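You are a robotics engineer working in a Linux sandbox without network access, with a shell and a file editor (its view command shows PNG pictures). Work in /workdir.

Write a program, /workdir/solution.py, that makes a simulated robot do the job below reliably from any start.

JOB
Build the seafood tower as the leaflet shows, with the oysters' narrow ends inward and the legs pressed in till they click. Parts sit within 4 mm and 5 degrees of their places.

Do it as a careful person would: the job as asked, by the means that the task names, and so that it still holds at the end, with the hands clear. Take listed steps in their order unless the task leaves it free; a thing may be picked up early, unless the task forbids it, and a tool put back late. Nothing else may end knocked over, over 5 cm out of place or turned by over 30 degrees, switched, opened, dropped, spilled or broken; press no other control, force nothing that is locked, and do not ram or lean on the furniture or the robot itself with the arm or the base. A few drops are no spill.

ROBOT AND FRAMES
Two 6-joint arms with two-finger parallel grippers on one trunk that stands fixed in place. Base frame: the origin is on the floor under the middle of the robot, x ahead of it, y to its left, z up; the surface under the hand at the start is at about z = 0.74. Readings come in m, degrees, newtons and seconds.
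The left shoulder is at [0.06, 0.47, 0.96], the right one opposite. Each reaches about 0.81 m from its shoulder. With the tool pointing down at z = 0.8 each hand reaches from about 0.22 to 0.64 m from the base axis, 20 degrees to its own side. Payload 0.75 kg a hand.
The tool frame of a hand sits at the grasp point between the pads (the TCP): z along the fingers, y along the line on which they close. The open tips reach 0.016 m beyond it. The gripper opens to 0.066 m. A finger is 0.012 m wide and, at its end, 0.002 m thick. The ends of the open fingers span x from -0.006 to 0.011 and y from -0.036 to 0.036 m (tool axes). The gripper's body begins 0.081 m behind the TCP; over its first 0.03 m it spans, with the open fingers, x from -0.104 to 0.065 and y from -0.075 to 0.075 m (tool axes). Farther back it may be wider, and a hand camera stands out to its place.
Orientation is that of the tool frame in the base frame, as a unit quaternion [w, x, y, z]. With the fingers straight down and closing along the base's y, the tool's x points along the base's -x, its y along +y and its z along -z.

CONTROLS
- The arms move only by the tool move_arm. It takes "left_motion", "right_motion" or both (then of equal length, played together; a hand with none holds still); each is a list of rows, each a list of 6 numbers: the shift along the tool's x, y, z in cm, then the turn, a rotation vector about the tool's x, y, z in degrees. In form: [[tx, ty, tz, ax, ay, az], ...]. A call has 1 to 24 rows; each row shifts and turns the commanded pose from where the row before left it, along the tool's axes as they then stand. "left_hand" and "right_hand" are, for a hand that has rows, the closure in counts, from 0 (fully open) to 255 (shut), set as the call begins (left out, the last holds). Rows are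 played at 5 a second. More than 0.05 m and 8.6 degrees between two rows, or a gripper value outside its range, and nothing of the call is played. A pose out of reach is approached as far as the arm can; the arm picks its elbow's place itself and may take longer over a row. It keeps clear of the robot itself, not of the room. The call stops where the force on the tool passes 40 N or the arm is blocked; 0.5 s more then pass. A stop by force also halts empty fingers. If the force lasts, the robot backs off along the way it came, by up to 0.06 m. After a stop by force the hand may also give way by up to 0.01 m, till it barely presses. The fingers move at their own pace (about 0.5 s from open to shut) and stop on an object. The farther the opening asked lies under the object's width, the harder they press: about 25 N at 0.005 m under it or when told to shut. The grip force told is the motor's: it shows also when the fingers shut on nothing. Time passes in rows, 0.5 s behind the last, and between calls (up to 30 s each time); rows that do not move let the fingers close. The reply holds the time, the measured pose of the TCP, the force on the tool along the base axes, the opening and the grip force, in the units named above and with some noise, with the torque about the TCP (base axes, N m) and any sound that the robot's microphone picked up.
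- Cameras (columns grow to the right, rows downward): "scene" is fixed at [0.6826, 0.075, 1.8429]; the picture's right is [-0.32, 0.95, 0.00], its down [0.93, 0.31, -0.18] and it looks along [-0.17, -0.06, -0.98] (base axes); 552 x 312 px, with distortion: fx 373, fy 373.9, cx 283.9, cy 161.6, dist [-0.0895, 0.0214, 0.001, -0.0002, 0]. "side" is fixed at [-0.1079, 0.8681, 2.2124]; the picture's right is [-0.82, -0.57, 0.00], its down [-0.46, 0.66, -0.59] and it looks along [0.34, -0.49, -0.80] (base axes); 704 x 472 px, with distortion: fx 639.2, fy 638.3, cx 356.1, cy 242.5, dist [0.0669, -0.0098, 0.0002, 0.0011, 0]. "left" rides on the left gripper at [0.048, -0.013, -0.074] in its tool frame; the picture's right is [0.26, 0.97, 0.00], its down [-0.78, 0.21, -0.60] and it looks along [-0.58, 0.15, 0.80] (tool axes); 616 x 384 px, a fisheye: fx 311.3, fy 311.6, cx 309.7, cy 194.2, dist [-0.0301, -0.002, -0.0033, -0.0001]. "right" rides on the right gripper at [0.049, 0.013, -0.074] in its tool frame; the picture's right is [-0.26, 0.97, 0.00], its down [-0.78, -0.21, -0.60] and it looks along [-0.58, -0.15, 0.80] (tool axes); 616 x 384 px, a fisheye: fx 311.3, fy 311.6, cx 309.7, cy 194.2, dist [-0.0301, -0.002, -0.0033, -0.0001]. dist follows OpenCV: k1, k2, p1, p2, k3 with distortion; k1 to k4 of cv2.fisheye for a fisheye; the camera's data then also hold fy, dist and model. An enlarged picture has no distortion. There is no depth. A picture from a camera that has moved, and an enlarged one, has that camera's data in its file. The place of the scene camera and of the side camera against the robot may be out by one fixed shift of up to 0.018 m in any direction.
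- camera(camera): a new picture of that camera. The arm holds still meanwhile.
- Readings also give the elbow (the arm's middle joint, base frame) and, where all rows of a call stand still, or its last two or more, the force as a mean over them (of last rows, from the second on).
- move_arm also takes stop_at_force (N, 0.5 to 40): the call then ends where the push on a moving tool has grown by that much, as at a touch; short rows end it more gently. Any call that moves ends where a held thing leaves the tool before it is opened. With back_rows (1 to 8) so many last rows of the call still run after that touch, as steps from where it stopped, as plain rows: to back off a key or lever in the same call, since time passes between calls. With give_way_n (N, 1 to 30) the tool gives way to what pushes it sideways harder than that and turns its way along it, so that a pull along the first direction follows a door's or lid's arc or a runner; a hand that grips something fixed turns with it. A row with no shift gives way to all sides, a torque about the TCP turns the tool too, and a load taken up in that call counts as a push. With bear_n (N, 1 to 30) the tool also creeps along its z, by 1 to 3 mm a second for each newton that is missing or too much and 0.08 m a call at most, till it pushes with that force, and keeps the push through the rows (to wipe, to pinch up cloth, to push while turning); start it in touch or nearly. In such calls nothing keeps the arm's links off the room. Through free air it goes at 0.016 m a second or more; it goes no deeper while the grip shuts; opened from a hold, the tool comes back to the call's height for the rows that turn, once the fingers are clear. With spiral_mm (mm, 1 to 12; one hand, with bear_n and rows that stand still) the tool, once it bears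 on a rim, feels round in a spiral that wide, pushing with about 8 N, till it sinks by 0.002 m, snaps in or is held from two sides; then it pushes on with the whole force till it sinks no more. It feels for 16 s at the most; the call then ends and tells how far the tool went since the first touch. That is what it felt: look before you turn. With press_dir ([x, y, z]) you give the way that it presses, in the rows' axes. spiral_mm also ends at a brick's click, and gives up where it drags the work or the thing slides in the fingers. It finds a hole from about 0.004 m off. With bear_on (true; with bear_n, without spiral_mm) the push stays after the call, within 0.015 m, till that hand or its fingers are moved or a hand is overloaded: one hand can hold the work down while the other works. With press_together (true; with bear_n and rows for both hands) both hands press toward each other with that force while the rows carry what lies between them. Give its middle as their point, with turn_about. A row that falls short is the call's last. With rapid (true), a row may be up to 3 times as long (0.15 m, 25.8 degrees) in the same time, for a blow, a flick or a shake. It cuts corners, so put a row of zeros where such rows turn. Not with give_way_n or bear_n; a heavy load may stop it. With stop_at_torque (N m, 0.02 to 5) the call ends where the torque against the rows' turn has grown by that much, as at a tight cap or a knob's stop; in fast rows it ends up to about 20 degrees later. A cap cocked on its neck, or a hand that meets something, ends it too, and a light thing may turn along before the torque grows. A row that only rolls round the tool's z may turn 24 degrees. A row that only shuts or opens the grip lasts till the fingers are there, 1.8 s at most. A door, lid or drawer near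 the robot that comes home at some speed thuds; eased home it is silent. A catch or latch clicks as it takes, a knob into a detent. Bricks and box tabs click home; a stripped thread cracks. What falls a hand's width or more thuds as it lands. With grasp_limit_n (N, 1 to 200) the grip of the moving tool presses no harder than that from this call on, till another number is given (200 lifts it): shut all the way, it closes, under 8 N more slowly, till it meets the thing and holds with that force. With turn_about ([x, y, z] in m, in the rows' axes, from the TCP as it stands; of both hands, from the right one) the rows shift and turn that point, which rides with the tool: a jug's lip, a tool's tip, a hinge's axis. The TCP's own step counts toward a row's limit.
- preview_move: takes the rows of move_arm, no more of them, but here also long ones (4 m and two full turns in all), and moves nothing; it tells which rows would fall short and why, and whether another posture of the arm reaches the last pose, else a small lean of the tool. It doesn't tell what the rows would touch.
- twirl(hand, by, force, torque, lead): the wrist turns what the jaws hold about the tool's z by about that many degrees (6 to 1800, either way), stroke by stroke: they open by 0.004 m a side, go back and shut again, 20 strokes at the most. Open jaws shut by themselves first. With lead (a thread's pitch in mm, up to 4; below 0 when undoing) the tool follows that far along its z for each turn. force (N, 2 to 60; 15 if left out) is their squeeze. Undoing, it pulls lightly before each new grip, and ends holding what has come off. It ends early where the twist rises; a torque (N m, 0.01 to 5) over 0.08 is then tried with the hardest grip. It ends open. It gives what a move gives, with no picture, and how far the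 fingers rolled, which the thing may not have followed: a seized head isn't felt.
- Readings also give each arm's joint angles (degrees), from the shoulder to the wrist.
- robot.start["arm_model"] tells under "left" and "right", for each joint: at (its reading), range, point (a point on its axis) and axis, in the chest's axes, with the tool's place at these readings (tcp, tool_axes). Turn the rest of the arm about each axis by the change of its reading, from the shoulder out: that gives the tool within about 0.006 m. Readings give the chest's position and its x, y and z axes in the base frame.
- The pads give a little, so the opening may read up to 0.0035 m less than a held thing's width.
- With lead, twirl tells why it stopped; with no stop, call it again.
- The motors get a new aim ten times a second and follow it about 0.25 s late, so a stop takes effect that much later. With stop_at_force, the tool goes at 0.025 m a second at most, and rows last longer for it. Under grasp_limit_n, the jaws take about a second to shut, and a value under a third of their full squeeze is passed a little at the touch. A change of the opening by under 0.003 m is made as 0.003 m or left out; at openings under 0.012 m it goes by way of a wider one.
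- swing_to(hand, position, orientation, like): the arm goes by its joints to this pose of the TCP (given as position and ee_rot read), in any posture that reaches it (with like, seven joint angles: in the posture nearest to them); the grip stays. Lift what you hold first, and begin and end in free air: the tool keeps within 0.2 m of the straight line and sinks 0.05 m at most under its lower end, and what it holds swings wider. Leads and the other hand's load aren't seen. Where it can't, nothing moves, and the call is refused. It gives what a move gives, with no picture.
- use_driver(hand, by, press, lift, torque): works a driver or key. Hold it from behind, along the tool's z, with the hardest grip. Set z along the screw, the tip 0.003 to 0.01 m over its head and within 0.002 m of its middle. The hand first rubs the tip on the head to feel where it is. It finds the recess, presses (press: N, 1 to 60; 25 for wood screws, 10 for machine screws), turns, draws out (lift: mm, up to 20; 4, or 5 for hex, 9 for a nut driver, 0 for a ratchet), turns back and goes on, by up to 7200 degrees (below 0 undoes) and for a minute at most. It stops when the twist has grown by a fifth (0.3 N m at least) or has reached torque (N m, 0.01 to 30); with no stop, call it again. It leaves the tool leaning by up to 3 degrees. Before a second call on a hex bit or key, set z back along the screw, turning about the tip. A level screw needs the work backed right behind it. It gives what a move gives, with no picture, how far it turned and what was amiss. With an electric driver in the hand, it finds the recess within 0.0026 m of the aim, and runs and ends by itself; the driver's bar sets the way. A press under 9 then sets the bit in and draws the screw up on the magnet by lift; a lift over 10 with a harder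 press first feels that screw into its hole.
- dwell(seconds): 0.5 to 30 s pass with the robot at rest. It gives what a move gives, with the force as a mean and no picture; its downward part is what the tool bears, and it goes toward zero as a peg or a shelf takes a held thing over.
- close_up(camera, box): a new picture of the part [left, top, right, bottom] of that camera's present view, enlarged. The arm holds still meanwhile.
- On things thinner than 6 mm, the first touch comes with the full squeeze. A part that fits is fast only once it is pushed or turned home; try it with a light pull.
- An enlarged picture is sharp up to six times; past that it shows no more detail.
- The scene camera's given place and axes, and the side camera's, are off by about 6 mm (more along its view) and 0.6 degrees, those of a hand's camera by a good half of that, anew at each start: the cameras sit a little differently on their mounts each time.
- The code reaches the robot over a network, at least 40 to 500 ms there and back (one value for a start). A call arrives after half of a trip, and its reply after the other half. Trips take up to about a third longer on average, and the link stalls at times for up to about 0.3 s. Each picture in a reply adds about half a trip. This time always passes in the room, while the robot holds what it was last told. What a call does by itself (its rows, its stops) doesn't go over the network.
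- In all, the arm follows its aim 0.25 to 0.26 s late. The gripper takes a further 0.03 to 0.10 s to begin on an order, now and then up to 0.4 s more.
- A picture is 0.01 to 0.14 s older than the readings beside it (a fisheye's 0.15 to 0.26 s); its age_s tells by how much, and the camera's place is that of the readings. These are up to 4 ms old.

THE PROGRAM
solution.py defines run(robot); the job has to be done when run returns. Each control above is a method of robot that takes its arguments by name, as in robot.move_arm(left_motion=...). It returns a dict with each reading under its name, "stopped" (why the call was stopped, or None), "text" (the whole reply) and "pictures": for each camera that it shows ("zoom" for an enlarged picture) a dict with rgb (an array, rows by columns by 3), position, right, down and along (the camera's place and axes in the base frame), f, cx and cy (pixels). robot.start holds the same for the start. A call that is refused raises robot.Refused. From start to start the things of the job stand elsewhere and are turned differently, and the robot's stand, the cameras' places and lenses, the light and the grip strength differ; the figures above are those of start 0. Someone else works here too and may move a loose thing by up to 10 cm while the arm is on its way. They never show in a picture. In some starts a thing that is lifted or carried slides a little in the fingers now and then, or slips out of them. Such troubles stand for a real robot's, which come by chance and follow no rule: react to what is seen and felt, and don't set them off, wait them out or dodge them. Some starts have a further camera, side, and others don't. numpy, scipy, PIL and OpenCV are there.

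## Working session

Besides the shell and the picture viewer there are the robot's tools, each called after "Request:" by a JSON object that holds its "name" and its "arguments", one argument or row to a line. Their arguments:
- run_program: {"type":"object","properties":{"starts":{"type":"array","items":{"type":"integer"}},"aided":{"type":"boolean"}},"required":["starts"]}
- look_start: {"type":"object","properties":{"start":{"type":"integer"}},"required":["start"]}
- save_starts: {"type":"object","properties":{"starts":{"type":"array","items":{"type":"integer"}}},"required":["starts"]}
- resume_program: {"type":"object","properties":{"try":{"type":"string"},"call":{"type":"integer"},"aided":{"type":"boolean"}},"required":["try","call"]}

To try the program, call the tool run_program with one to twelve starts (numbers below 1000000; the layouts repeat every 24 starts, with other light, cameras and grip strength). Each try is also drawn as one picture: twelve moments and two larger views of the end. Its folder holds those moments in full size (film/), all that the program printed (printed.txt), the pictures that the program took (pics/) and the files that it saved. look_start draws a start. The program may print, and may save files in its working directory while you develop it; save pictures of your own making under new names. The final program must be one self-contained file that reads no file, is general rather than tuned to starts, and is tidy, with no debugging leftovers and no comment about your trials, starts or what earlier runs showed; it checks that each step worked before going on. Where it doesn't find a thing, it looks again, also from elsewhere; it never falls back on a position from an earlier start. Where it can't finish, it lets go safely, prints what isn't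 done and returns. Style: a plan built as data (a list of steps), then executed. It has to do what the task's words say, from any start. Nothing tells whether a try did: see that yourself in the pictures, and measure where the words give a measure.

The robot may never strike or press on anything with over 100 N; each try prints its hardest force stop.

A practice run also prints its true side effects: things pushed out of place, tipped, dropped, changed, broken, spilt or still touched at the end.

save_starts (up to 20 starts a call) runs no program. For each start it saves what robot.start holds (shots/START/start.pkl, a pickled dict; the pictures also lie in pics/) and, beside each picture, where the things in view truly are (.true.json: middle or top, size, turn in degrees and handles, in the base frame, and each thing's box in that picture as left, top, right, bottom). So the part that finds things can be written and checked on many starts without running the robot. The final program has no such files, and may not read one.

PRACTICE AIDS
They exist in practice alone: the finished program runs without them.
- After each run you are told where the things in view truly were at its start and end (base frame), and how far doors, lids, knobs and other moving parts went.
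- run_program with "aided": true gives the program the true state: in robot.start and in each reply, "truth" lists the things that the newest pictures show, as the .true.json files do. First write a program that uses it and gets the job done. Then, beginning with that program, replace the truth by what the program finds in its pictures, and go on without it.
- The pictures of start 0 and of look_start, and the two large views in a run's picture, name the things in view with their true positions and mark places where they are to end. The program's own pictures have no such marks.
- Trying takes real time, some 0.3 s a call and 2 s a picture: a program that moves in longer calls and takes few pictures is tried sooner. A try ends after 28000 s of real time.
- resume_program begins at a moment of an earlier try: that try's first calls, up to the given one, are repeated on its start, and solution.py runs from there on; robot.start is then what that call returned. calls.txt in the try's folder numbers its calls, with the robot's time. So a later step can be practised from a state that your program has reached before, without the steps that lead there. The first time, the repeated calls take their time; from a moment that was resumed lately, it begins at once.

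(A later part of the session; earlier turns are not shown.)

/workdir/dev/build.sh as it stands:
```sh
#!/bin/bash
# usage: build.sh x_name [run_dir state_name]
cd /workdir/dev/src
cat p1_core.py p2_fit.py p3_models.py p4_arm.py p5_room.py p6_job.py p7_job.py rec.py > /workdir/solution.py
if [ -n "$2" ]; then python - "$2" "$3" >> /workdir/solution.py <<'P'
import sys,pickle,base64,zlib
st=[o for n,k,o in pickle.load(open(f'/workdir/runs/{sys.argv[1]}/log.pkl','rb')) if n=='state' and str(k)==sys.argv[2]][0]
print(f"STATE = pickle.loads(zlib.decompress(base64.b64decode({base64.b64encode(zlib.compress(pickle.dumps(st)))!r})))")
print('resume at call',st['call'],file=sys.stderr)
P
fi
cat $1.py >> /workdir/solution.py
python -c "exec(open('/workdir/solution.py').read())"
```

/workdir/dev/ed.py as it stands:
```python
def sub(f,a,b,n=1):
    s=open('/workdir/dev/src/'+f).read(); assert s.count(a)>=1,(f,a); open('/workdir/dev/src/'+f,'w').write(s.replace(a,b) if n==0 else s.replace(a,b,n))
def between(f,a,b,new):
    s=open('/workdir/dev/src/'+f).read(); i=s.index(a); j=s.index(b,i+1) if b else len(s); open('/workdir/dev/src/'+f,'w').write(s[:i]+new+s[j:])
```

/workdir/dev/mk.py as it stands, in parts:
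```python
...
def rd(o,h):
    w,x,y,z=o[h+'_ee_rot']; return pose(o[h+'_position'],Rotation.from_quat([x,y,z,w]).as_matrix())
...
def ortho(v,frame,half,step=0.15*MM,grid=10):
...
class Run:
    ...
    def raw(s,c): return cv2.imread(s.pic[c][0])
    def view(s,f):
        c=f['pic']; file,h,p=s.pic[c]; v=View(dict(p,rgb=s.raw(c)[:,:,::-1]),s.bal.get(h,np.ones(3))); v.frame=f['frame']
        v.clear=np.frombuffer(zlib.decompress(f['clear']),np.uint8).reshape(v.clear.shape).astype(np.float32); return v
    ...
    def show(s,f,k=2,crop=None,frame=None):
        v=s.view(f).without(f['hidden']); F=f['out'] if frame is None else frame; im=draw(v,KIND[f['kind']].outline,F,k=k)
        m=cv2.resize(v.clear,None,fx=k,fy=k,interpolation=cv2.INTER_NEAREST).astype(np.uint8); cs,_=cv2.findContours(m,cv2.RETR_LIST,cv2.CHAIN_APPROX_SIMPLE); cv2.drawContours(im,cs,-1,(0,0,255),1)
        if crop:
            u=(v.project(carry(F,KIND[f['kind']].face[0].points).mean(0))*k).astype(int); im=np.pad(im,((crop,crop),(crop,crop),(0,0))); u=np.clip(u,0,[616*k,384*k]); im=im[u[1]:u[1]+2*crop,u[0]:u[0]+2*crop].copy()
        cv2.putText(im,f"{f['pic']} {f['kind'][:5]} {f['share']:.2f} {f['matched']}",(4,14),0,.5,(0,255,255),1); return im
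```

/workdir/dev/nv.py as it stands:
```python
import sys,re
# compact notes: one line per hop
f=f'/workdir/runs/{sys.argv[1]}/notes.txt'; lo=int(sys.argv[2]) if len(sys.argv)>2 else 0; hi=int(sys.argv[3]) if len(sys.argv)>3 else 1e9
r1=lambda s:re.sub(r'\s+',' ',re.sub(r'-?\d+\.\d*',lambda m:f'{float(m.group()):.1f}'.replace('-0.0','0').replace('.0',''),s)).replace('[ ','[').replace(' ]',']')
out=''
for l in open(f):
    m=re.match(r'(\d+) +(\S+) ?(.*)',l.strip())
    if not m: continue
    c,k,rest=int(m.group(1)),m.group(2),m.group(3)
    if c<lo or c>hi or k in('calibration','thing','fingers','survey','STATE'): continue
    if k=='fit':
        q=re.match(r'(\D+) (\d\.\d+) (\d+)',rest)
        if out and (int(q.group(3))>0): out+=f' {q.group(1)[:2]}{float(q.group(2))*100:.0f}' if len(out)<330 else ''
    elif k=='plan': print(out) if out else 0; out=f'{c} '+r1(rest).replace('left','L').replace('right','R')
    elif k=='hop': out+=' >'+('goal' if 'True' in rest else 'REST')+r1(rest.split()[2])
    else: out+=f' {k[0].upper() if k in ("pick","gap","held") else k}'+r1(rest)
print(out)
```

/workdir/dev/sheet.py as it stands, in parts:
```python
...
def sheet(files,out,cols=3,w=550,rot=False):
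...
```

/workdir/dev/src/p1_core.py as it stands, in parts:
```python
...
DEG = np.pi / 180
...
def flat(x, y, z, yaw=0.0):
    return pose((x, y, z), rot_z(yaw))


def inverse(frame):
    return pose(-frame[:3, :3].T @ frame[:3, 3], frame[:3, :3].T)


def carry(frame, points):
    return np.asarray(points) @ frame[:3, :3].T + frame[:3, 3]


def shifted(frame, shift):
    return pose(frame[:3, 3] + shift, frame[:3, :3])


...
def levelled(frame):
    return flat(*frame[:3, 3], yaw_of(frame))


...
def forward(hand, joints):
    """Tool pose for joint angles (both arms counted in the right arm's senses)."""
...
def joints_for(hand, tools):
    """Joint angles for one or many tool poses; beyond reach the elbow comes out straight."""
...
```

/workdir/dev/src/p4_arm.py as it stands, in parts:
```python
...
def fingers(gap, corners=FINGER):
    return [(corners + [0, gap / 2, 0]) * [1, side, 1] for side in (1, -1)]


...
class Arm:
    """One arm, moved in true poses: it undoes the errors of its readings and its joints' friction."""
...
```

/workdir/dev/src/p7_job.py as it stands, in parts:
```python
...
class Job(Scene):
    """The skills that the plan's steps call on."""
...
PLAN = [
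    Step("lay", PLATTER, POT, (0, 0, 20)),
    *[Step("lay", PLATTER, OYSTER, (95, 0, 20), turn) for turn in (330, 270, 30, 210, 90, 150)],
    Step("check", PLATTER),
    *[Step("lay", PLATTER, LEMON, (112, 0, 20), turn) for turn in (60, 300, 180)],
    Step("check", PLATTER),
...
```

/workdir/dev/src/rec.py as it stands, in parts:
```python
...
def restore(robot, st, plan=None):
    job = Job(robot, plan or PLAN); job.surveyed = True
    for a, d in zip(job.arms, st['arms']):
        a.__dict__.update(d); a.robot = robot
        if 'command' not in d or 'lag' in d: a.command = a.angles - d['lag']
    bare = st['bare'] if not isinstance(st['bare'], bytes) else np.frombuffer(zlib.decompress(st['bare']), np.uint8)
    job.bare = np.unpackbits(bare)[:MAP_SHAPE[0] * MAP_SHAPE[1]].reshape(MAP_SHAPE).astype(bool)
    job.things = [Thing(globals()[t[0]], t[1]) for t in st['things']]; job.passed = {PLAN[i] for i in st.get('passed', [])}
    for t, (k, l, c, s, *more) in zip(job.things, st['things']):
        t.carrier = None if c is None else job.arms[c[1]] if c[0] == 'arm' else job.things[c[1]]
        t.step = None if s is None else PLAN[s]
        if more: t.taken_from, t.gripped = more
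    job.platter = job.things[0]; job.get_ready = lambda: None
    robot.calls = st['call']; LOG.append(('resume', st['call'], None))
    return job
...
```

```bash
cd /workdir/dev; python - <<'P'
from ed import *
sub('rec.py',"    job = Job(robot, plan or PLAN); job.surveyed = True\n","""    init = Arm.__init__; Arm.__init__ = lambda s, r, h: setattr(s, 'sounds', '')
    job = Job(robot, plan or PLAN); job.surveyed = True; Arm.__init__ = init
""")
P
./build.sh x_top 012_start9 ready
```

```text
resume at call 61
```

Request:
{"name": "resume_program", "arguments": {
  "try": "012_start9",
  "call": 61,
  "aided": true
}}

```text
start 9: the program ran to its end; ended at 531 s after 277 calls; force stops 0; side effects: none; picture: runs/021_start9/film.png
truly, at the start (base frame, m): large ice platter middle [0.398, -0.05, 0.76], turned -90.0 degrees; oyster middle [0.276, 0.323, 0.755], turned 17.0 degrees; oyster middle [0.293, 0.242, 0.755], turned 5.0 degrees; oyster middle [0.311, 0.16, 0.755], turned 15.0 degrees; oyster middle [0.366, 0.342, 0.755], turned 8.0 degrees; oyster middle [0.383, 0.261, 0.755], turned 20.0 degrees; oyster middle [0.401, 0.18, 0.755], turned 9.0 degrees; lemon half middle [0.295, -0.274, 0.755], turned -94.0 degrees; lemon half middle [0.291, -0.34, 0.755], turned -94.0 degrees; lemon half middle [0.287, -0.405, 0.755], turned -94.0 degrees; sauce pot middle [0.282, -0.471, 0.761], turned -94.0 degrees; small ice dish middle [0.46, -0.353, 0.777], turned -94.0 degrees; prawn middle [0.443, 0.361, 0.753], turned 18.0 degrees; mussel middle [0.509, 0.372, 0.753], turned 6.0 degrees; prawn middle [0.461, 0.279, 0.753], turned 7.0 degrees; mussel middle [0.614, 0.318, 0.749], turned -23.0 degrees
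truly, at the end (base frame, m): large ice platter middle [0.4, -0.048, 0.76], turned -90.0 degrees; oyster middle [0.276, 0.323, 0.755], turned 17.0 degrees; oyster middle [0.293, 0.242, 0.755], turned 5.0 degrees; oyster middle [0.311, 0.16, 0.755], turned 15.0 degrees; oyster middle [0.366, 0.342, 0.755], turned 8.0 degrees; oyster middle [0.383, 0.261, 0.755], turned 20.0 degrees; oyster middle [0.401, 0.18, 0.755], turned 9.0 degrees; lemon half middle [0.295, -0.274, 0.755], turned -94.0 degrees; lemon half middle [0.291, -0.34, 0.755], turned -94.0 degrees; lemon half middle [0.287, -0.405, 0.755], turned -94.0 degrees; sauce pot middle [0.282, -0.471, 0.761], turned -94.0 degrees; small ice dish middle [0.412, -0.047, 0.904], turned -90.0 degrees; prawn middle [0.443, 0.361, 0.753], turned 18.0 degrees; mussel middle [0.509, 0.372, 0.754], turned 6.0 degrees; prawn middle [0.461, 0.279, 0.753], turned 7.0 degrees; mussel middle [0.614, 0.318, 0.749], turned -23.0 degrees
plug leg at 120 degrees on the platter: the leg was not where it had been
plug leg at 120 degrees on the platter: the leg does not stay put in the hand
plug leg at 120 degrees on the platter: the leg did not go into its socket
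plug leg at 240 degrees on the platter: the leg was not where it had been
lay prawn at 0 degrees on the small dish: the fingers did not get round the prawn
lay prawn at 0 degrees on the small dish: the fingers did not get round the prawn
lay prawn at 0 degrees on the small dish: the fingers did not get round the prawn
lay prawn at 0 degrees on the small dish: the fingers did not get round the prawn
lay prawn at 0 degrees on the small dish: the fingers did not get round the prawn
lay prawn at 0 degrees on the small dish: the fingers did not get round the prawn
lay prawn at 0 degrees on the small dish: the fingers did not get round the prawn
lay prawn at 0 degrees on the small dish: the fingers did not get round the prawn
lay prawn at 0 degrees on the small dish: the fingers did not get round the prawn
lay prawn at 0 degrees on the small dish: the fingers did not get round the prawn
lay prawn at 0 degrees on the small dish: the fingers did not get round the prawn
lay prawn at 0 degrees on the small dish: the fingers did not get round the prawn
stopping: gave up on: lay prawn at 0 degrees on the small dish
not done: 8 lay prawn at 0 degrees on the small dish
```

```bash
cd /workdir/dev; python nv.py 021_start9 | cut -c1-1400
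```

```text
Traceback (most recent call last):
  File "/workdir/dev/nv.py", line 15, in <module>
    elif k=='hop': out+=' >'+('goal' if 'True' in rest else 'REST')+r1(rest.split()[2])
                                                                       ~~~~~~~~~~~~^^^
IndexError: list index out of range
```

View /workdir/runs/021_start9/film.png

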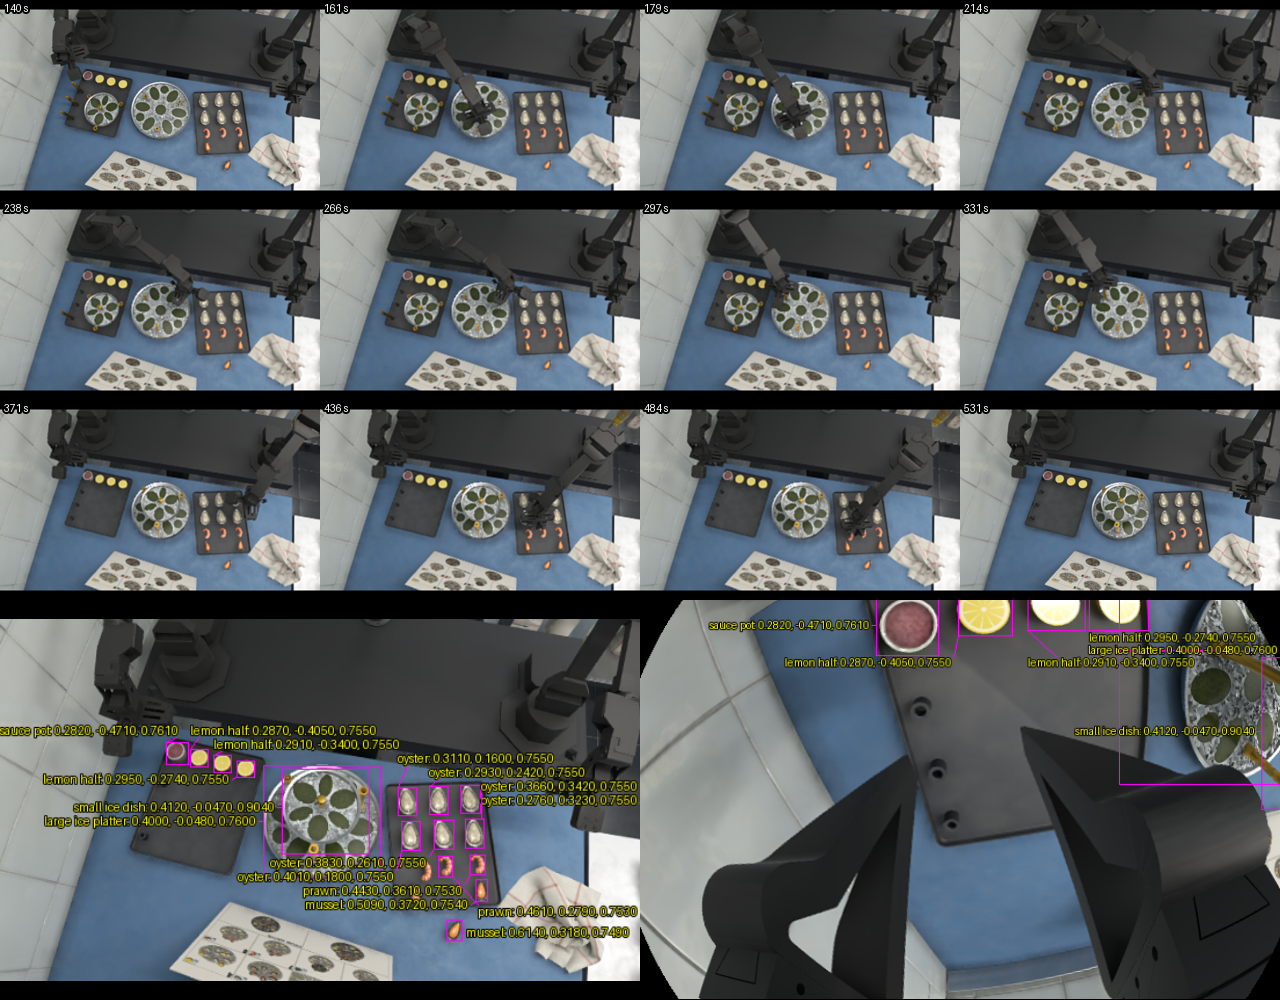

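```bash
cd /workdir/dev; sed -i "s/r1(rest.split()\[2\])/r1(' '.join(rest.split()[1:]))/" nv.py; python nv.py 021_start9 | cut -c1-1600
```

```text
61 leg R -10 0 2.5 9 le88 P0.3 G13.7 le78 H[2 -0.1 -0.5] [-0.6 -1.2 0] >goal7.6 le61 H[0.3 -0.2 -0.4] [0.1 -0.5 0] >goal9.4 pl90 place1.4 [2.2 0.8 19.9] down[0.6 -0.2 14] -1.7 down[1.6 0.3 8.4] -0.2 down[1.5 0.1 5] 0.8 down[1.7 -0.1 -1.1] 1 le83 pin6.6 [-5.9 -4.8 7.3] press8 [-1.8 -2.3 1] [-2.4 -2.4 10.2] press15 [0.9 0.1 0.8] [-1.8 -2.7 17.6] press21 [0.4 0.1 0.7] [1 0.6 15.9] >>heard: snap press26 [-1.1 -0.8 -0.7] [-2 -2.2 22.4] off[0.9 1.5 10.1] [-6.4 -6.1 8.8]
98 leg R -5 0 1 2.7 le79 le68 le70 le65 le65 le100 le33 le30 le50 le6 le10 TROUBLEthe leg was not where it had been
100 leg R -5 0 1 2.7 le100 P1.3 G13.7 le91 H[2.2 -1.2 -0.7] [-0.4 -1.3 0] >goal4.2 le55 le55 le55 le53 le13 le8 le3 le13 le10 le17 le11 le9 le13 le56 le56 le55 le26 le19 le22 le15 le9 le13 le12 le7 le12 H[0.1 -0.3 -0.3] [0 -0.2 0] >goal3.9 le55 le58 le58 le55 le9 le15 le6 le19 le19 le22 le12 le12 le12 le59 le59 le59 le16 le22 le21 H[0.4 -0.2 -0.4] [0.7 -0.4 0] >goal4.7 H[0.1 0.1 -0.1] [0.7 -0.1 0] >goal4.2 H[0 -0.1 -0.3] [-0.1 -0.2 0] >goal4 H[-0.1 0.2 0] [-0.1 -0.1 0] TROUBLEthe leg does not stay put in the hand >goal3.7 H[0 -0.1 -0.1] [-0.1 -0.3 0] >goal4.7 place1.2 [-0.2 0.3 16.2] down[-0.1 0.6 16.2] 7.1 down[0.7 3.2 15.8] 11.1 TROUBLEthe leg did not go into its socket >goal4.7 H[-1.7 -0.6 0.1] [-0.4 1.3 0] >goal2.4 place1.2 [-1.1 0.6 17.9] down[0.9 -0.5 11.6] 0.4 down[0.8 0 6] 1 down[0.8 -0.3 1.4] 1.3 down[0.9 -0.2 0.8] 7.2 down[0.5 -0.8 -0.5] 9.5 pin6.6 [-1.7 -3.6 2.7] press8 [-0.7 0.6 2.3] [-3.4 -5 8.2] press15 [-0.9 0.6 2.1] [1.5 2.3 10.6] >>heard: snap press21 [-0.8 -1.7 0.4] [1.4 2.9 16.9] off[0.2 0.1 0.5] [-2.5 -6.2 2.7]
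155 leg R 0 0 0 0 le78 le100 TROUBLEthe leg was not where it had been
157 leg R 0 0 0 0 le100 P0.8 G13.7 le84 H[2.1 -0.8 -0.6] [-0.8 -1.2 0] >goal0.1 le68 H[0.6 -0.4 -0.3] [-0.7 -0.2 0] >goal0.1 pl83 place0.7 [0.8 0.7 18] down[0.4 -0.5 12.9] 1.5 down[0.6 -0.3 7.5] 0.2 down[0.6 -0.2 1.8] 0.4 down[1.1 0.1 -1.4] 3.4 le80 pin0 [2.2 1.5 5.2] le69 pin0 [3.1 1.5 5] le73 pin6.6 [0.6 0.8 5.3] press8 [0.4 -0.9 5.4] [2.7 2.6 7.5] >>heard: snap press15 [0.8 0.2 2] [-0.5 -1 16.8] off[0.5 0.3 1.6] [3.9 5.2 0]
203 small dish R 0 0 0 0 sm84 P0.8 G21.1 sm82 H[0.2 -0.1 -0.1] [0.1 0 -0.1] >goal0.6 sm77 H[0 0 0] [0 0.1 0] >goal0.4 place1.4 [-0.2 0.2 9.3] down[-0.2 -0.5 3.8] -3.7 down[-0.3 -0.5 -0.8] -2.7 sm86 H[0 0 0] [0 0 0] seated[-2.5 -2.5 -3.1] [0.7 0.7 -2.7] sm82 seated[-3.2 -2.5 -3.1] [0.7 0.9 -3]
224 prawn L 20 5 13.9 53.3 pr98 P7.6 G31.6 TROUBLEthe fingers did not get round the prawn
236 prawn L 20 5 13.9 53.3 pr96 P7 G31.2 TROUBLEthe fingers did not get round the prawn
245 prawn L 20 5 13.9 53.3 pr96 P6.9 G31.6 TROUBLEthe fingers did not get round the prawn
254 prawn L 20 5 13.9 53.3 pr96 P6.5 G31.2 TROUBLEthe fingers did not get round the prawn
263 prawn L 20 5 13.9 53.3 pr96 P6.1 G31.6 TROUBLEthe fingers did not get round the prawn
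272 prawn L 20 5 13.9 53.3 pr96 P6.6 G31.6 TROUBLEthe fingers did not get round the prawn
281 prawn L 20 5 13.9 53.3 pr96 P6.6 G31.6 TROUBLEthe fingers did not get round the prawn
291 prawn L 20 5 13.9 53.3 pr96 P6.1 G31.6 TROUBLEthe fingers did not get round the prawn
300 prawn L 20 5 13.9 53.3 pr96 P6.3 G31.6 TROUBLEthe fingers did not get round the prawn
309 prawn L 20 5 13.9 53.3 pr96 P6.8 G31.6 TROUBLEthe fingers did not get round the prawn
318 prawn L 20 5 13.9 53.3 pr96 P6.6 G31.6 TROUBLEthe fingers did not get round the prawn
327 prawn L 20 5 19.9 59.3 pr96 P6.6 G31.6 TROUBLEthe fingers did not get round the prawn ENDreal 343.5 cpu 6.8
```

```bash
cd /workdir/dev; cat > t_a.py <<'P'
from mk import *
R=Run('021_start9')
for c in range(224,238):
    n,k,o=R.calls[c]
    T=rd(o,'left'); print(c,n,T[:3,3]*1000,o['left_force'],o['left_finger_gap'])
ims=[R.show(f,k=1) for f in R.fits if f['pic'] in (99,100,156,157)][:1]
sel={}
for f in R.fits:
    if f['kind']=='leg' or f['kind']=='prawn': sel.setdefault(f['pic'],f)
print(list(sel))
for c in list(sel): f=sel[c]; print(c,f['kind'],f['share'],f['matched'],f['guess'][:3,3]*1000,f['out'][:3,3]*1000)
P
OMP_NUM_THREADS=1 python t_a.py; sed -n 1,12p sheet.py
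```

```text
import sys,cv2,numpy as np
def sheet(files,out,cols=3,w=550,rot=False):
    ims=[]
    for f in files:
        im=cv2.imread(f) if isinstance(f,str) else f
        if rot: im=im[::-1,::-1].copy()
        im=cv2.resize(im,(w,int(im.shape[0]*w/im.shape[1])),interpolation=cv2.INTER_AREA)
        if isinstance(f,str): cv2.putText(im,f.split('/')[-1][:-4],(4,16),0,.5,(0,255,255),1)
        ims.append(im)
    h=max(i.shape[0] for i in ims)
    ims=[np.pad(i,((0,h-i.shape[0]),(0,0),(0,0))) for i in ims]
    while len(ims)%cols: ims.append(np.zeros_like(ims[0]))Traceback (most recent call last):
  File "/workdir/dev/t_a.py", line 5, in <module>
    T=rd(o,'left'); print(c,n,T[:3,3]*1000,o['left_force'],o['left_finger_gap'])
  File "/workdir/dev/mk.py", line 8, in rd
    w,x,y,z=o[h+'_ee_rot']; return pose(o[h+'_position'],Rotation.from_quat([x,y,z,w]).as_matrix())
            ~^^^^^^^^^^^^^
KeyError: 'left_ee_rot'
```

```bash
cd /workdir/dev; cat > t_a.py <<'P'
from mk import *
R=Run('021_start9')
for c in range(224,238):
    n,k,o=R.calls[c]
    if n=='move_arm': T=rd(o,'left'); print(c,n,T[:3,3]*1000,o['left_force'],o['left_finger_gap'])
sel={}
for f in R.fits:
    if f['kind']=='leg' or f['kind']=='prawn': sel.setdefault(f['pic'],f)
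for c in list(sel)[:24]: f=sel[c]; print(c,f['kind'],'%.2f'%f['share'],f['matched'],f['guess'][:3,3]*1000,f['out'][:3,3]*1000)
P
OMP_NUM_THREADS=1 python t_a.py; sed -n 12,20p sheet.py
```

```text
225 move_arm [323.9 446.6 994.6] [-0.3, 0.5, 0.4] 0.0659
226 move_arm [360.8 351.1 888.4] [-1.8, 1.3, 0.2] 0.0659
227 move_arm [447.9 203.  812.6] [-2.3, 2.3, 1.1] 0.0659
228 move_arm [449.1 201.6 813.3] [0.2, 0.1, 1.6] 0.0308
230 move_arm [459.1 200.4 787.9] [-3.0, 2.1, 1.2] 0.0308
231 move_arm [465.1 200.2 774.9] [-1.9, 2.3, 1.8] 0.0308
232 move_arm [471.5 196.8 772.7] [-4.0, 2.4, 9.0] 0.0308
233 move_arm [471.7 196.9 772.5] [1.6, -1.4, 7.8] 0.0312
234 move_arm [471.7 197.3 772.2] [-1.1, -0.5, 14.4] 0.0316
235 move_arm [471.8 197.5 772.1] [0.0, -1.9, 14.7] 0.0312
236 move_arm [448.5 203.7 814.2] [3.4, -2.3, -2.2] 0.0308
237 move_arm [450.1 200.8 818. ] [0.1, 0.2, -2.9] 0.0308
63 leg 0.88 28 [ 377.7  -501.71  742.09] [ 374.95 -495.79  742.24]
72 leg 0.78 39 [ 373.33 -494.55  769.88] [ 375.37 -494.64  769.39]
74 leg 0.61 31 [478.32 -50.54 793.22] [478.7  -50.68 792.83]
87 leg 0.83 53 [507.82 -55.41 763.54] [507.87 -55.41 762.84]
100 leg 0.79 19 [ 447.18 -508.39  741.58] [ 449.99 -500.31  741.63]
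102 leg 1.00 23 [ 449.74 -500.29  743.08] [ 449.65 -500.67  743.17]
110 leg 0.91 43 [ 446.96 -499.46  771.43] [ 449.12 -500.68  770.7 ]
112 leg 0.55 26 [333.34  43.82 790.92] [333.56  43.56 790.64]
114 leg 0.55 27 [326.49  44.4  800.78] [326.96  44.42 800.36]
116 leg 0.62 30 [321.53  35.87 799.86] [321.59  36.   799.74]
118 leg 0.61 30 [325.09  28.52 800.39] [325.17  28.51 800.04]
120 leg 0.63 31 [324.7   20.06 799.04] [324.51  19.97 799.04]
123 leg 0.65 32 [326.15  19.08 797.97] [326.23  19.06 797.82]
133 leg 0.68 34 [326.8   22.52 800.09] [326.9   20.73 800.18]
145 leg 0.67 43 [354.99  36.99 763.08] [355.2   36.87 762.76]
157 leg 0.78 18 [ 524.11 -508.05  740.8 ] [ 524.62 -506.06  740.85]
159 leg 1.00 24 [ 524.57 -505.57  743.11] [ 524.62 -505.85  743.22]
167 leg 0.84 38 [ 521.44 -504.77  769.38] [ 523.52 -505.52  768.72]
169 leg 0.68 30 [ 336.89 -128.13  797.19] [ 337.46 -128.54  796.86]
182 leg 0.80 43 [ 355.41 -143.25  763.17] [ 355.47 -142.86  763.39]
187 leg 0.69 36 [ 355.41 -143.25  763.17] [ 355.45 -143.13  762.85]
192 leg 0.73 37 [ 355.41 -143.25  763.17] [ 355.47 -143.04  762.63]
229 prawn 0.98 46 [486.52 192.15 742.38] [486.58 193.03 743.59]
238 prawn 0.96 46 [486.58 193.03 743.59] [486.76 195.56 744.28]
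    while len(ims)%cols: ims.append(np.zeros_like(ims[0]))
    cv2.imwrite(out,np.vstack([np.hstack(ims[i:i+cols]) for i in range(0,len(ims),cols)]))
if __name__=='__main__':
    sheet(sys.argv[4:],sys.argv[1],int(sys.argv[2]),int(sys.argv[3]))
```

```bash
cd /workdir/dev; cat > t_a.py <<'P'
from mk import *
R=Run('021_start9')
fs={}
for f in R.fits: fs.setdefault(f['pic'],f)
f=fs[229]; v=R.view(f)
a=R.show(f,k=4,crop=300)
b=ortho(v,f['out']@flat(0,0,0.008),0.045)
ims=[a,b]+[R.show(fs[c],k=4,crop=300) for c in (100,157)]
sheet(ims,'viz/a.png',2,600)
P
OMP_NUM_THREADS=1 python t_a.py; ls /workdir/runs/021_start9/film | head -30
```

```text
00_140s.png
01_161s.png
02_179s.png
03_214s.png
04_238s.png
05_266s.png
06_297s.png
07_331s.png
08_371s.png
09_436s.png
10_484s.png
11_531s.png
```

View /workdir/dev/viz/a.png

```text
The path /workdir/dev/viz/a.png does not exist. Please provide a valid path.
```

```bash
cd /workdir/dev; ls; ls /workdir/viz | head; sed -i "s#'viz/a.png'#'/workdir/viz/a.png'#" t_a.py; OMP_NUM_THREADS=1 python t_a.py; ls -la /workdir/viz/a.png
```

```text
build.sh
cal0.pkl
calfit.py
ed.py
kin.py
lib.py
m_band.py
m_band2.py
m_dish.py
m_finger.py
m_grip.py
m_leaf.py
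m_leg.py
m_look.py
m_oyster.py
m_plat.py
m_small.py
m_step.py
m_stiff.py
mk.py
nv.py
oyster.pkl
plot.py
pnp0.py
sag.py
sheet.py
src
t1.py
t2.py
t3.py
t_a.py
t_cand.py
t_lem.py
t_mus.py
t_plan.py
t_spot.py
t_start.py
tri.py
truths.py
vis0.py
x_base.py
x_kin.py
a.png
b.png
leaf.png
lem.png
scenes0.png
scenes1.png
spot0.png
spot1.png
spot13.png
spot16.png
-rw-r--r-- 1 agent agent 1011548 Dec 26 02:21 /workdir/viz/a.png
```

View /workdir/viz/a.png

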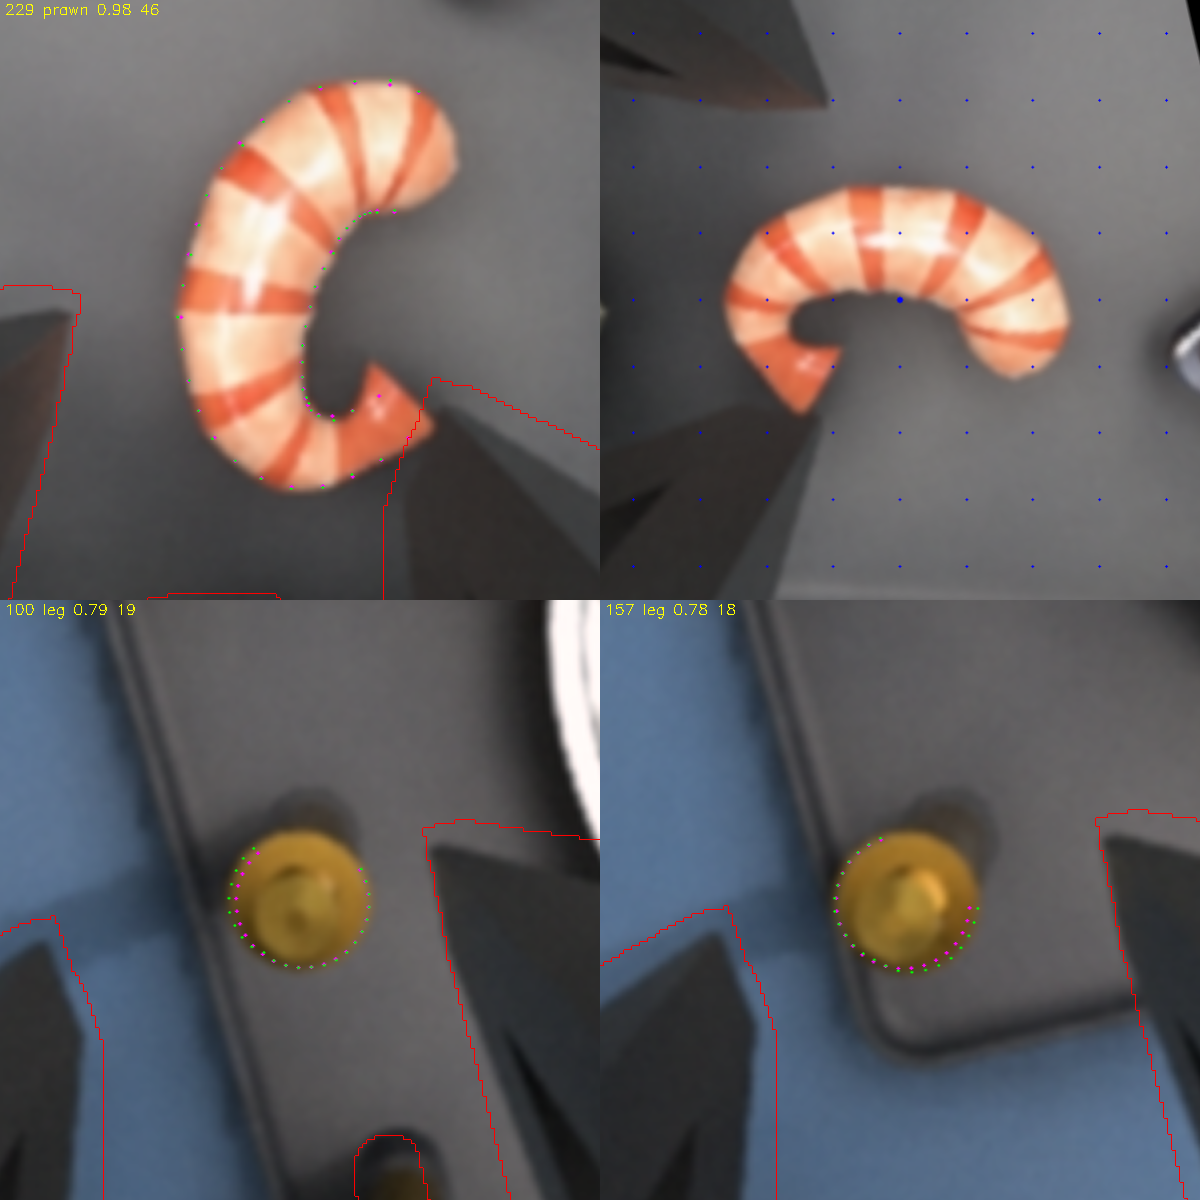

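```bash
cd /workdir/dev; python - <<'P'
import json,glob
f=glob.glob('/workdir/shots/9/pics/*scene*true.json')+glob.glob('/workdir/shots/9/*scene*true.json')
d=json.load(open(f[0])); d=d if isinstance(d,list) else list(d.values())[0]
seen=set()
for t in d:
    if isinstance(t,dict) and t.get('name') not in seen: seen.add(t.get('name')); print(t)
P
cat > t_a.py <<'P'
from mk import *
R=Run('021_start9')
st=[o for n,k,o in R.log if n=='state'][-1]
A={a['hand']:a for a in st['arms']}
def true(o,h): a=A[h]; return shifted(forward(h,joints_for(h,rd(o,h))+a['offsets']),a['shift'])
fs={}
for f in R.fits: fs.setdefault(f['pic'],f)
for p in (229,238,247,256,329):
    F=levelled(fs[p]['out'])
    for c in range(p+1,p+6):
        n,k,o=R.calls[c]
        T=inverse(F)@true(o,'left'); g=o['left_finger_gap']
        print(c,[carry(T,b[:4]).mean(0)*1000 for b in fingers(g)],o['left_force'])
P
OMP_NUM_THREADS=1 python t_a.py
```

```text
230 [array([-3.48, -6.91, 27.63]), array([-3.06, 25.77, 24.86])] [-3.0, 2.1, 1.2]
231 [array([ 2.73, -8.56, 14.75]), array([ 2.86, 24.1 , 11.72])] [-1.9, 2.3, 1.8]
232 [array([  8.55, -13.45,  12.8 ]), array([ 8.41, 19.17,  9.4 ])] [-4.0, 2.4, 9.0]
233 [array([  8.68, -13.6 ,  12.57]), array([ 8.85, 19.44,  9.31])] [1.6, -1.4, 7.8]
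234 [array([  8.59, -13.49,  12.25]), array([ 8.64, 19.93,  8.82])] [-1.1, -0.5, 14.4]
239 [array([-4.56, -7.86, 26.77]), array([-4.18, 24.84, 24.15])] [-1.9, 1.8, 1.5]
240 [array([ 1.69, -8.58, 15.37]), array([ 1.7 , 24.1 , 12.55])] [-2.4, 2.0, 1.5]
241 [array([  6.03, -12.67,  12.15]), array([ 6.17, 19.97,  8.94])] [-4.3, 2.7, 7.6]
242 [array([  7.15, -13.62,  11.75]), array([ 7.39, 19.4 ,  8.36])] [-2.5, 1.0, 11.3]
243 [array([  7.47, -13.43,  11.67]), array([ 7.56, 19.6 ,  8.38])] [-2.7, -1.3, 12.0]
248 [array([-2.9 , -7.72, 28.82]), array([-2.74, 24.93, 25.73])] [-2.2, 1.8, 2.0]
249 [array([ 2.97, -8.17, 14.11]), array([ 3.18, 24.49, 11.12])] [-2.2, 1.7, 2.1]
250 [array([  7.59, -12.89,  11.66]), array([ 7.75, 19.76,  8.58])] [-4.2, 2.1, 7.9]
251 [array([  8.3 , -13.6 ,  11.42]), array([ 8.5 , 19.43,  8.08])] [-1.9, 1.3, 11.6]
252 [array([  8.28, -13.6 ,  11.47]), array([ 8.43, 19.82,  8.  ])] [2.8, -2.4, 9.5]
257 [array([-3.67, -6.38, 28.17]), array([-3.66, 26.28, 25.18])] [-1.9, 2.5, 1.5]
258 [array([ 1.94, -9.03, 14.48]), array([ 2.01, 23.63, 11.49])] [-2.9, 1.7, 2.5]
259 [array([  6.62, -12.79,  11.87]), array([ 6.67, 19.84,  8.57])] [-3.9, 1.9, 8.3]
260 [array([  6.86, -12.91,  11.48]), array([ 6.72, 20.11,  8.12])] [-2.1, -0.4, 9.9]
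261 [array([  7.17, -12.97,  11.38]), array([ 7.15, 20.06,  8.09])] [-2.0, 0.0, 11.8]
330 [array([-2.01, -7.69, 28.39]), array([-1.98, 24.99, 25.58])] [-1.5, 2.1, 1.4]
331 [array([ 1.81, -7.83, 14.38]), array([ 1.84, 24.85, 11.58])] [-3.1, 1.6, 1.7]
332 [array([  6.98, -13.11,  11.53]), array([ 7.04, 19.52,  8.25])] [-5.4, 1.8, 6.7]
333 [array([  7.87, -13.51,  11.42]), array([ 8.  , 19.51,  8.02])] [0.2, -0.8, 8.6]
334 [array([  7.87, -13.52,  11.22]), array([ 7.94, 19.9 ,  7.78])] [0.2, -0.5, 10.8]Traceback (most recent call last):
  File "<stdin>", line 5, in <module>
TypeError: 'float' object is not iterable
```

```bash
cd /workdir/dev; f=$(ls /workdir/shots/9/pics/*scene*true.json /workdir/shots/9/*scene*true.json 2>/dev/null| head -1); python - $f <<'P'
import json,sys
d=json.load(open(sys.argv[1])); seen=set()
for k,v in d.items():
    if isinstance(v,list):
        for t in v:
            if isinstance(t,dict) and t.get('name') not in seen: seen.add(t.get('name')); print(t)
P
```

```text
{'name': 'large ice platter', 'centre': [0.398, -0.05, 0.76], 'size': [0.3, 0.3, 0.04], 'yaw': -90.0, 'tilt': 0, 'foot_top_z': [0.74, 0.78], 'box': [226, 125, 328, 223]}
{'name': 'oyster', 'centre': [0.276, 0.323, 0.755], 'size': [0.075, 0.045, 0.022], 'yaw': 17.0, 'tilt': 0, 'foot_top_z': [0.744, 0.766], 'box': [397, 143, 414, 167]}
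{'name': 'lemon half', 'centre': [0.295, -0.274, 0.755], 'size': [0.046, 0.046, 0.023], 'yaw': -94.0, 'tilt': 0, 'foot_top_z': [0.744, 0.767], 'box': [204, 122, 219, 136]}
{'name': 'sauce pot', 'centre': [0.282, -0.471, 0.761], 'size': [0.05, 0.05, 0.034], 'yaw': -94.0, 'tilt': 0, 'foot_top_z': [0.744, 0.778], 'box': [143, 106, 162, 125]}
{'name': 'small ice dish', 'centre': [0.46, -0.353, 0.777], 'size': [0.199, 0.204, 0.066], 'yaw': -94.0, 'tilt': 0, 'foot_top_z': [0.744, 0.81], 'box': [145, 143, 212, 209]}
{'name': 'prawn', 'centre': [0.443, 0.361, 0.753], 'size': [0.052, 0.034, 0.016], 'yaw': 18.0, 'tilt': 0, 'foot_top_z': [0.744, 0.761], 'box': [405, 203, 418, 220]}
{'name': 'mussel', 'centre': [0.509, 0.372, 0.753], 'size': [0.055, 0.027, 0.018], 'yaw': 6.0, 'tilt': 0, 'foot_top_z': [0.744, 0.762], 'box': [410, 224, 420, 243]}
```

```bash
cd /workdir/dev; cat > t_a.py <<'P'
from mk import *
R=Run('021_start9')
st=[o for n,k,o in R.log if n=='state'][-1]
A={a['hand']:a for a in st['arms']}
def true(o,h): a=A[h]; return shifted(forward(h,joints_for(h,rd(o,h))+a['offsets']),a['shift'])
for c in list(range(108,135))+list(range(85,99)):
    n,k,o=R.calls[c]
    if n=='move_arm': T=true(o,'right'); print(c,len(k['right_motion']),T[:3,3]*1000,'%.1f'%(np.arctan2(T[1,1],T[0,1])/DEG),joints_for('right',rd(o,'right'))/DEG,o['right_force'])
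P
OMP_NUM_THREADS=1 python t_a.py
```

```text
108 1 [ 452.58 -501.47  815.45] 89.6 [ -2.88  20.41 113.31  -1.93  43.29  -6.67] [0.3, 0.9, 2.3]
109 6 [ 449.96 -500.32  843.5 ] 89.7 [ -2.77  16.64 112.46  -1.82  48.25  -6.75] [-1.0, 0.5, -4.5]
111 18 [334.91  46.26 863.92] 104.5 [64.18 58.26 32.82 -5.58 89.48 45.6 ] [-4.1, -8.2, -0.3]
113 6 [328.08  44.89 873.72] 119.0 [64.18 52.99 41.17 -3.99 84.24 31.24] [4.2, 8.6, 0.0]
115 6 [322.5   38.36 873.39] 134.9 [64.14 51.13 44.75 -3.29 83.41 15.21] [4.5, 8.8, -1.0]
117 6 [324.38  31.53 873.87] 149.3 [63.78 49.12 48.48 -3.63 81.41  0.54] [4.8, 9.0, -0.8]
119 6 [324.23  23.46 872.88] 164.5 [ 63.    47.21  52.26  -2.41  79.69 -15.63] [4.8, 7.9, -1.2]
122 4 [326.27  22.16 872.1 ] 164.1 [ 62.63  47.4   52.04  -2.05  79.94 -15.58] [-3.6, -6.7, -1.4]
124 4 [354.34  36.57 864.46] 165.5 [ 61.08  57.21  34.7   -2.59  87.74 -18.53] [-3.9, -8.5, -1.3]
125 4 [353.36  36.78 861.44] 165.3 [ 61.05  56.54  36.6   -2.25  86.14 -18.42] [4.5, 9.5, -1.3]
126 4 [352.78  36.39 850.55] 165.1 [ 61.04  56.7   38.37  -2.11  84.28 -18.22] [-0.5, -0.5, 2.9]
127 2 [352.88  36.69 850.55] 165.3 [ 61.04  56.82  38.13  -2.11  84.39 -18.38] [-2.8, -5.2, 7.1]
128 2 [353.71  39.27 850.14] 165.0 [ 61.14  56.6   38.67  -2.24  83.14 -17.99] [2.3, 6.0, 11.1]
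129 2 [352.79  37.69 850.19] 165.1 [ 61.1   56.66  38.52  -2.13  83.8  -18.13] [-1.8, -1.6, 1.7]
130 5 [352.24  36.79 868.35] 165.0 [ 61.1   56.27  35.8   -2.1   87.28 -18.1 ] [0.3, 0.2, -3.2]
132 4 [326.18  25.24 874.45] 164.8 [ 62.83  47.49  51.44  -2.17  79.87 -16.1 ] [3.5, 7.8, -0.5]
134 4 [355.23  39.97 862.26] 164.9 [ 60.85  57.65  34.3   -1.65  86.98 -18.21] [-4.9, -8.8, -1.3]
85 1 [511.22 -52.94 835.01] 119.7 [44.42 60.08 35.16 -3.61 77.7  10.94] [4.3, 4.6, -1.7]
86 6 [503.55 -60.43 921.21] 119.6 [44.45 53.96 30.65 -3.67 87.86 10.67] [0.9, 0.7, -1.5]
88 4 [505.1  -58.43 908.58] 119.6 [44.43 55.88 29.29 -3.5  87.86 10.67] [-6.8, -6.5, -1.2]
89 4 [505.82 -57.93 909.99] 119.7 [44.41 56.5  27.82 -3.5  88.71 10.61] [-6.6, -6.3, -1.5]
90 4 [505.91 -58.53 911.35] 119.6 [44.44 56.61 27.33 -3.71 89.19 10.7 ] [-0.7, -0.9, -2.1]
91 1 [505.81 -58.13 911.77] 119.6 [44.44 56.66 27.17 -3.61 89.26 10.7 ] [-0.3, 0.2, 1.0]
92 2 [509.93 -55.67 905.45] 119.5 [44.29 62.21 17.37 -3.45 94.05 10.54] [-2.4, -2.4, 10.2]
93 2 [512.66 -53.3  905.19] 119.7 [44.41 63.62 14.7  -3.88 94.5  10.3 ] [-1.8, -2.7, 17.6]
94 2 [512.16 -53.3  905.18] 119.5 [44.43 63.76 14.41 -3.84 94.76 10.56] [1.0, 0.6, 15.9]
95 2 [510.63 -54.17 903.78] 119.6 [44.36 62.17 17.81 -3.51 93.3  10.53] [-2.0, -2.2, 22.4]
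96 2 [512.65 -51.92 914.52] 119.8 [44.41 62.62 14.98 -3.58 94.3  10.32] [-6.4, -6.1, 8.8]
97 1 [512.17 -52.68 898.16] 119.8 [44.45 64.5  14.25 -3.77 94.53 10.25] [-1.5, -0.9, 0.5]
98 4 [502.13 -62.61 932.45] 119.9 [44.44 54.17 28.04 -3.8  90.71 10.34] [7.2, 7.9, 1.2]
```

```bash
cd /workdir/dev; cat > t_a.py <<'P'
from mk import *
R=Run('021_start9')
cs=[c for c in R.pic if 140<c<226]; print(cs)
ims=[]
for c in cs[-12:]:
    im=R.raw(c); cv2.putText(im,str(c),(4,14),0,.5,(0,255,255),1); ims.append(im)
sheet(ims,'/workdir/viz/a.png',3,520)
P
OMP_NUM_THREADS=1 python t_a.py
```

```text
[145, 157, 159, 167, 169, 182, 187, 192, 203, 206, 212, 214, 221, 224]
```

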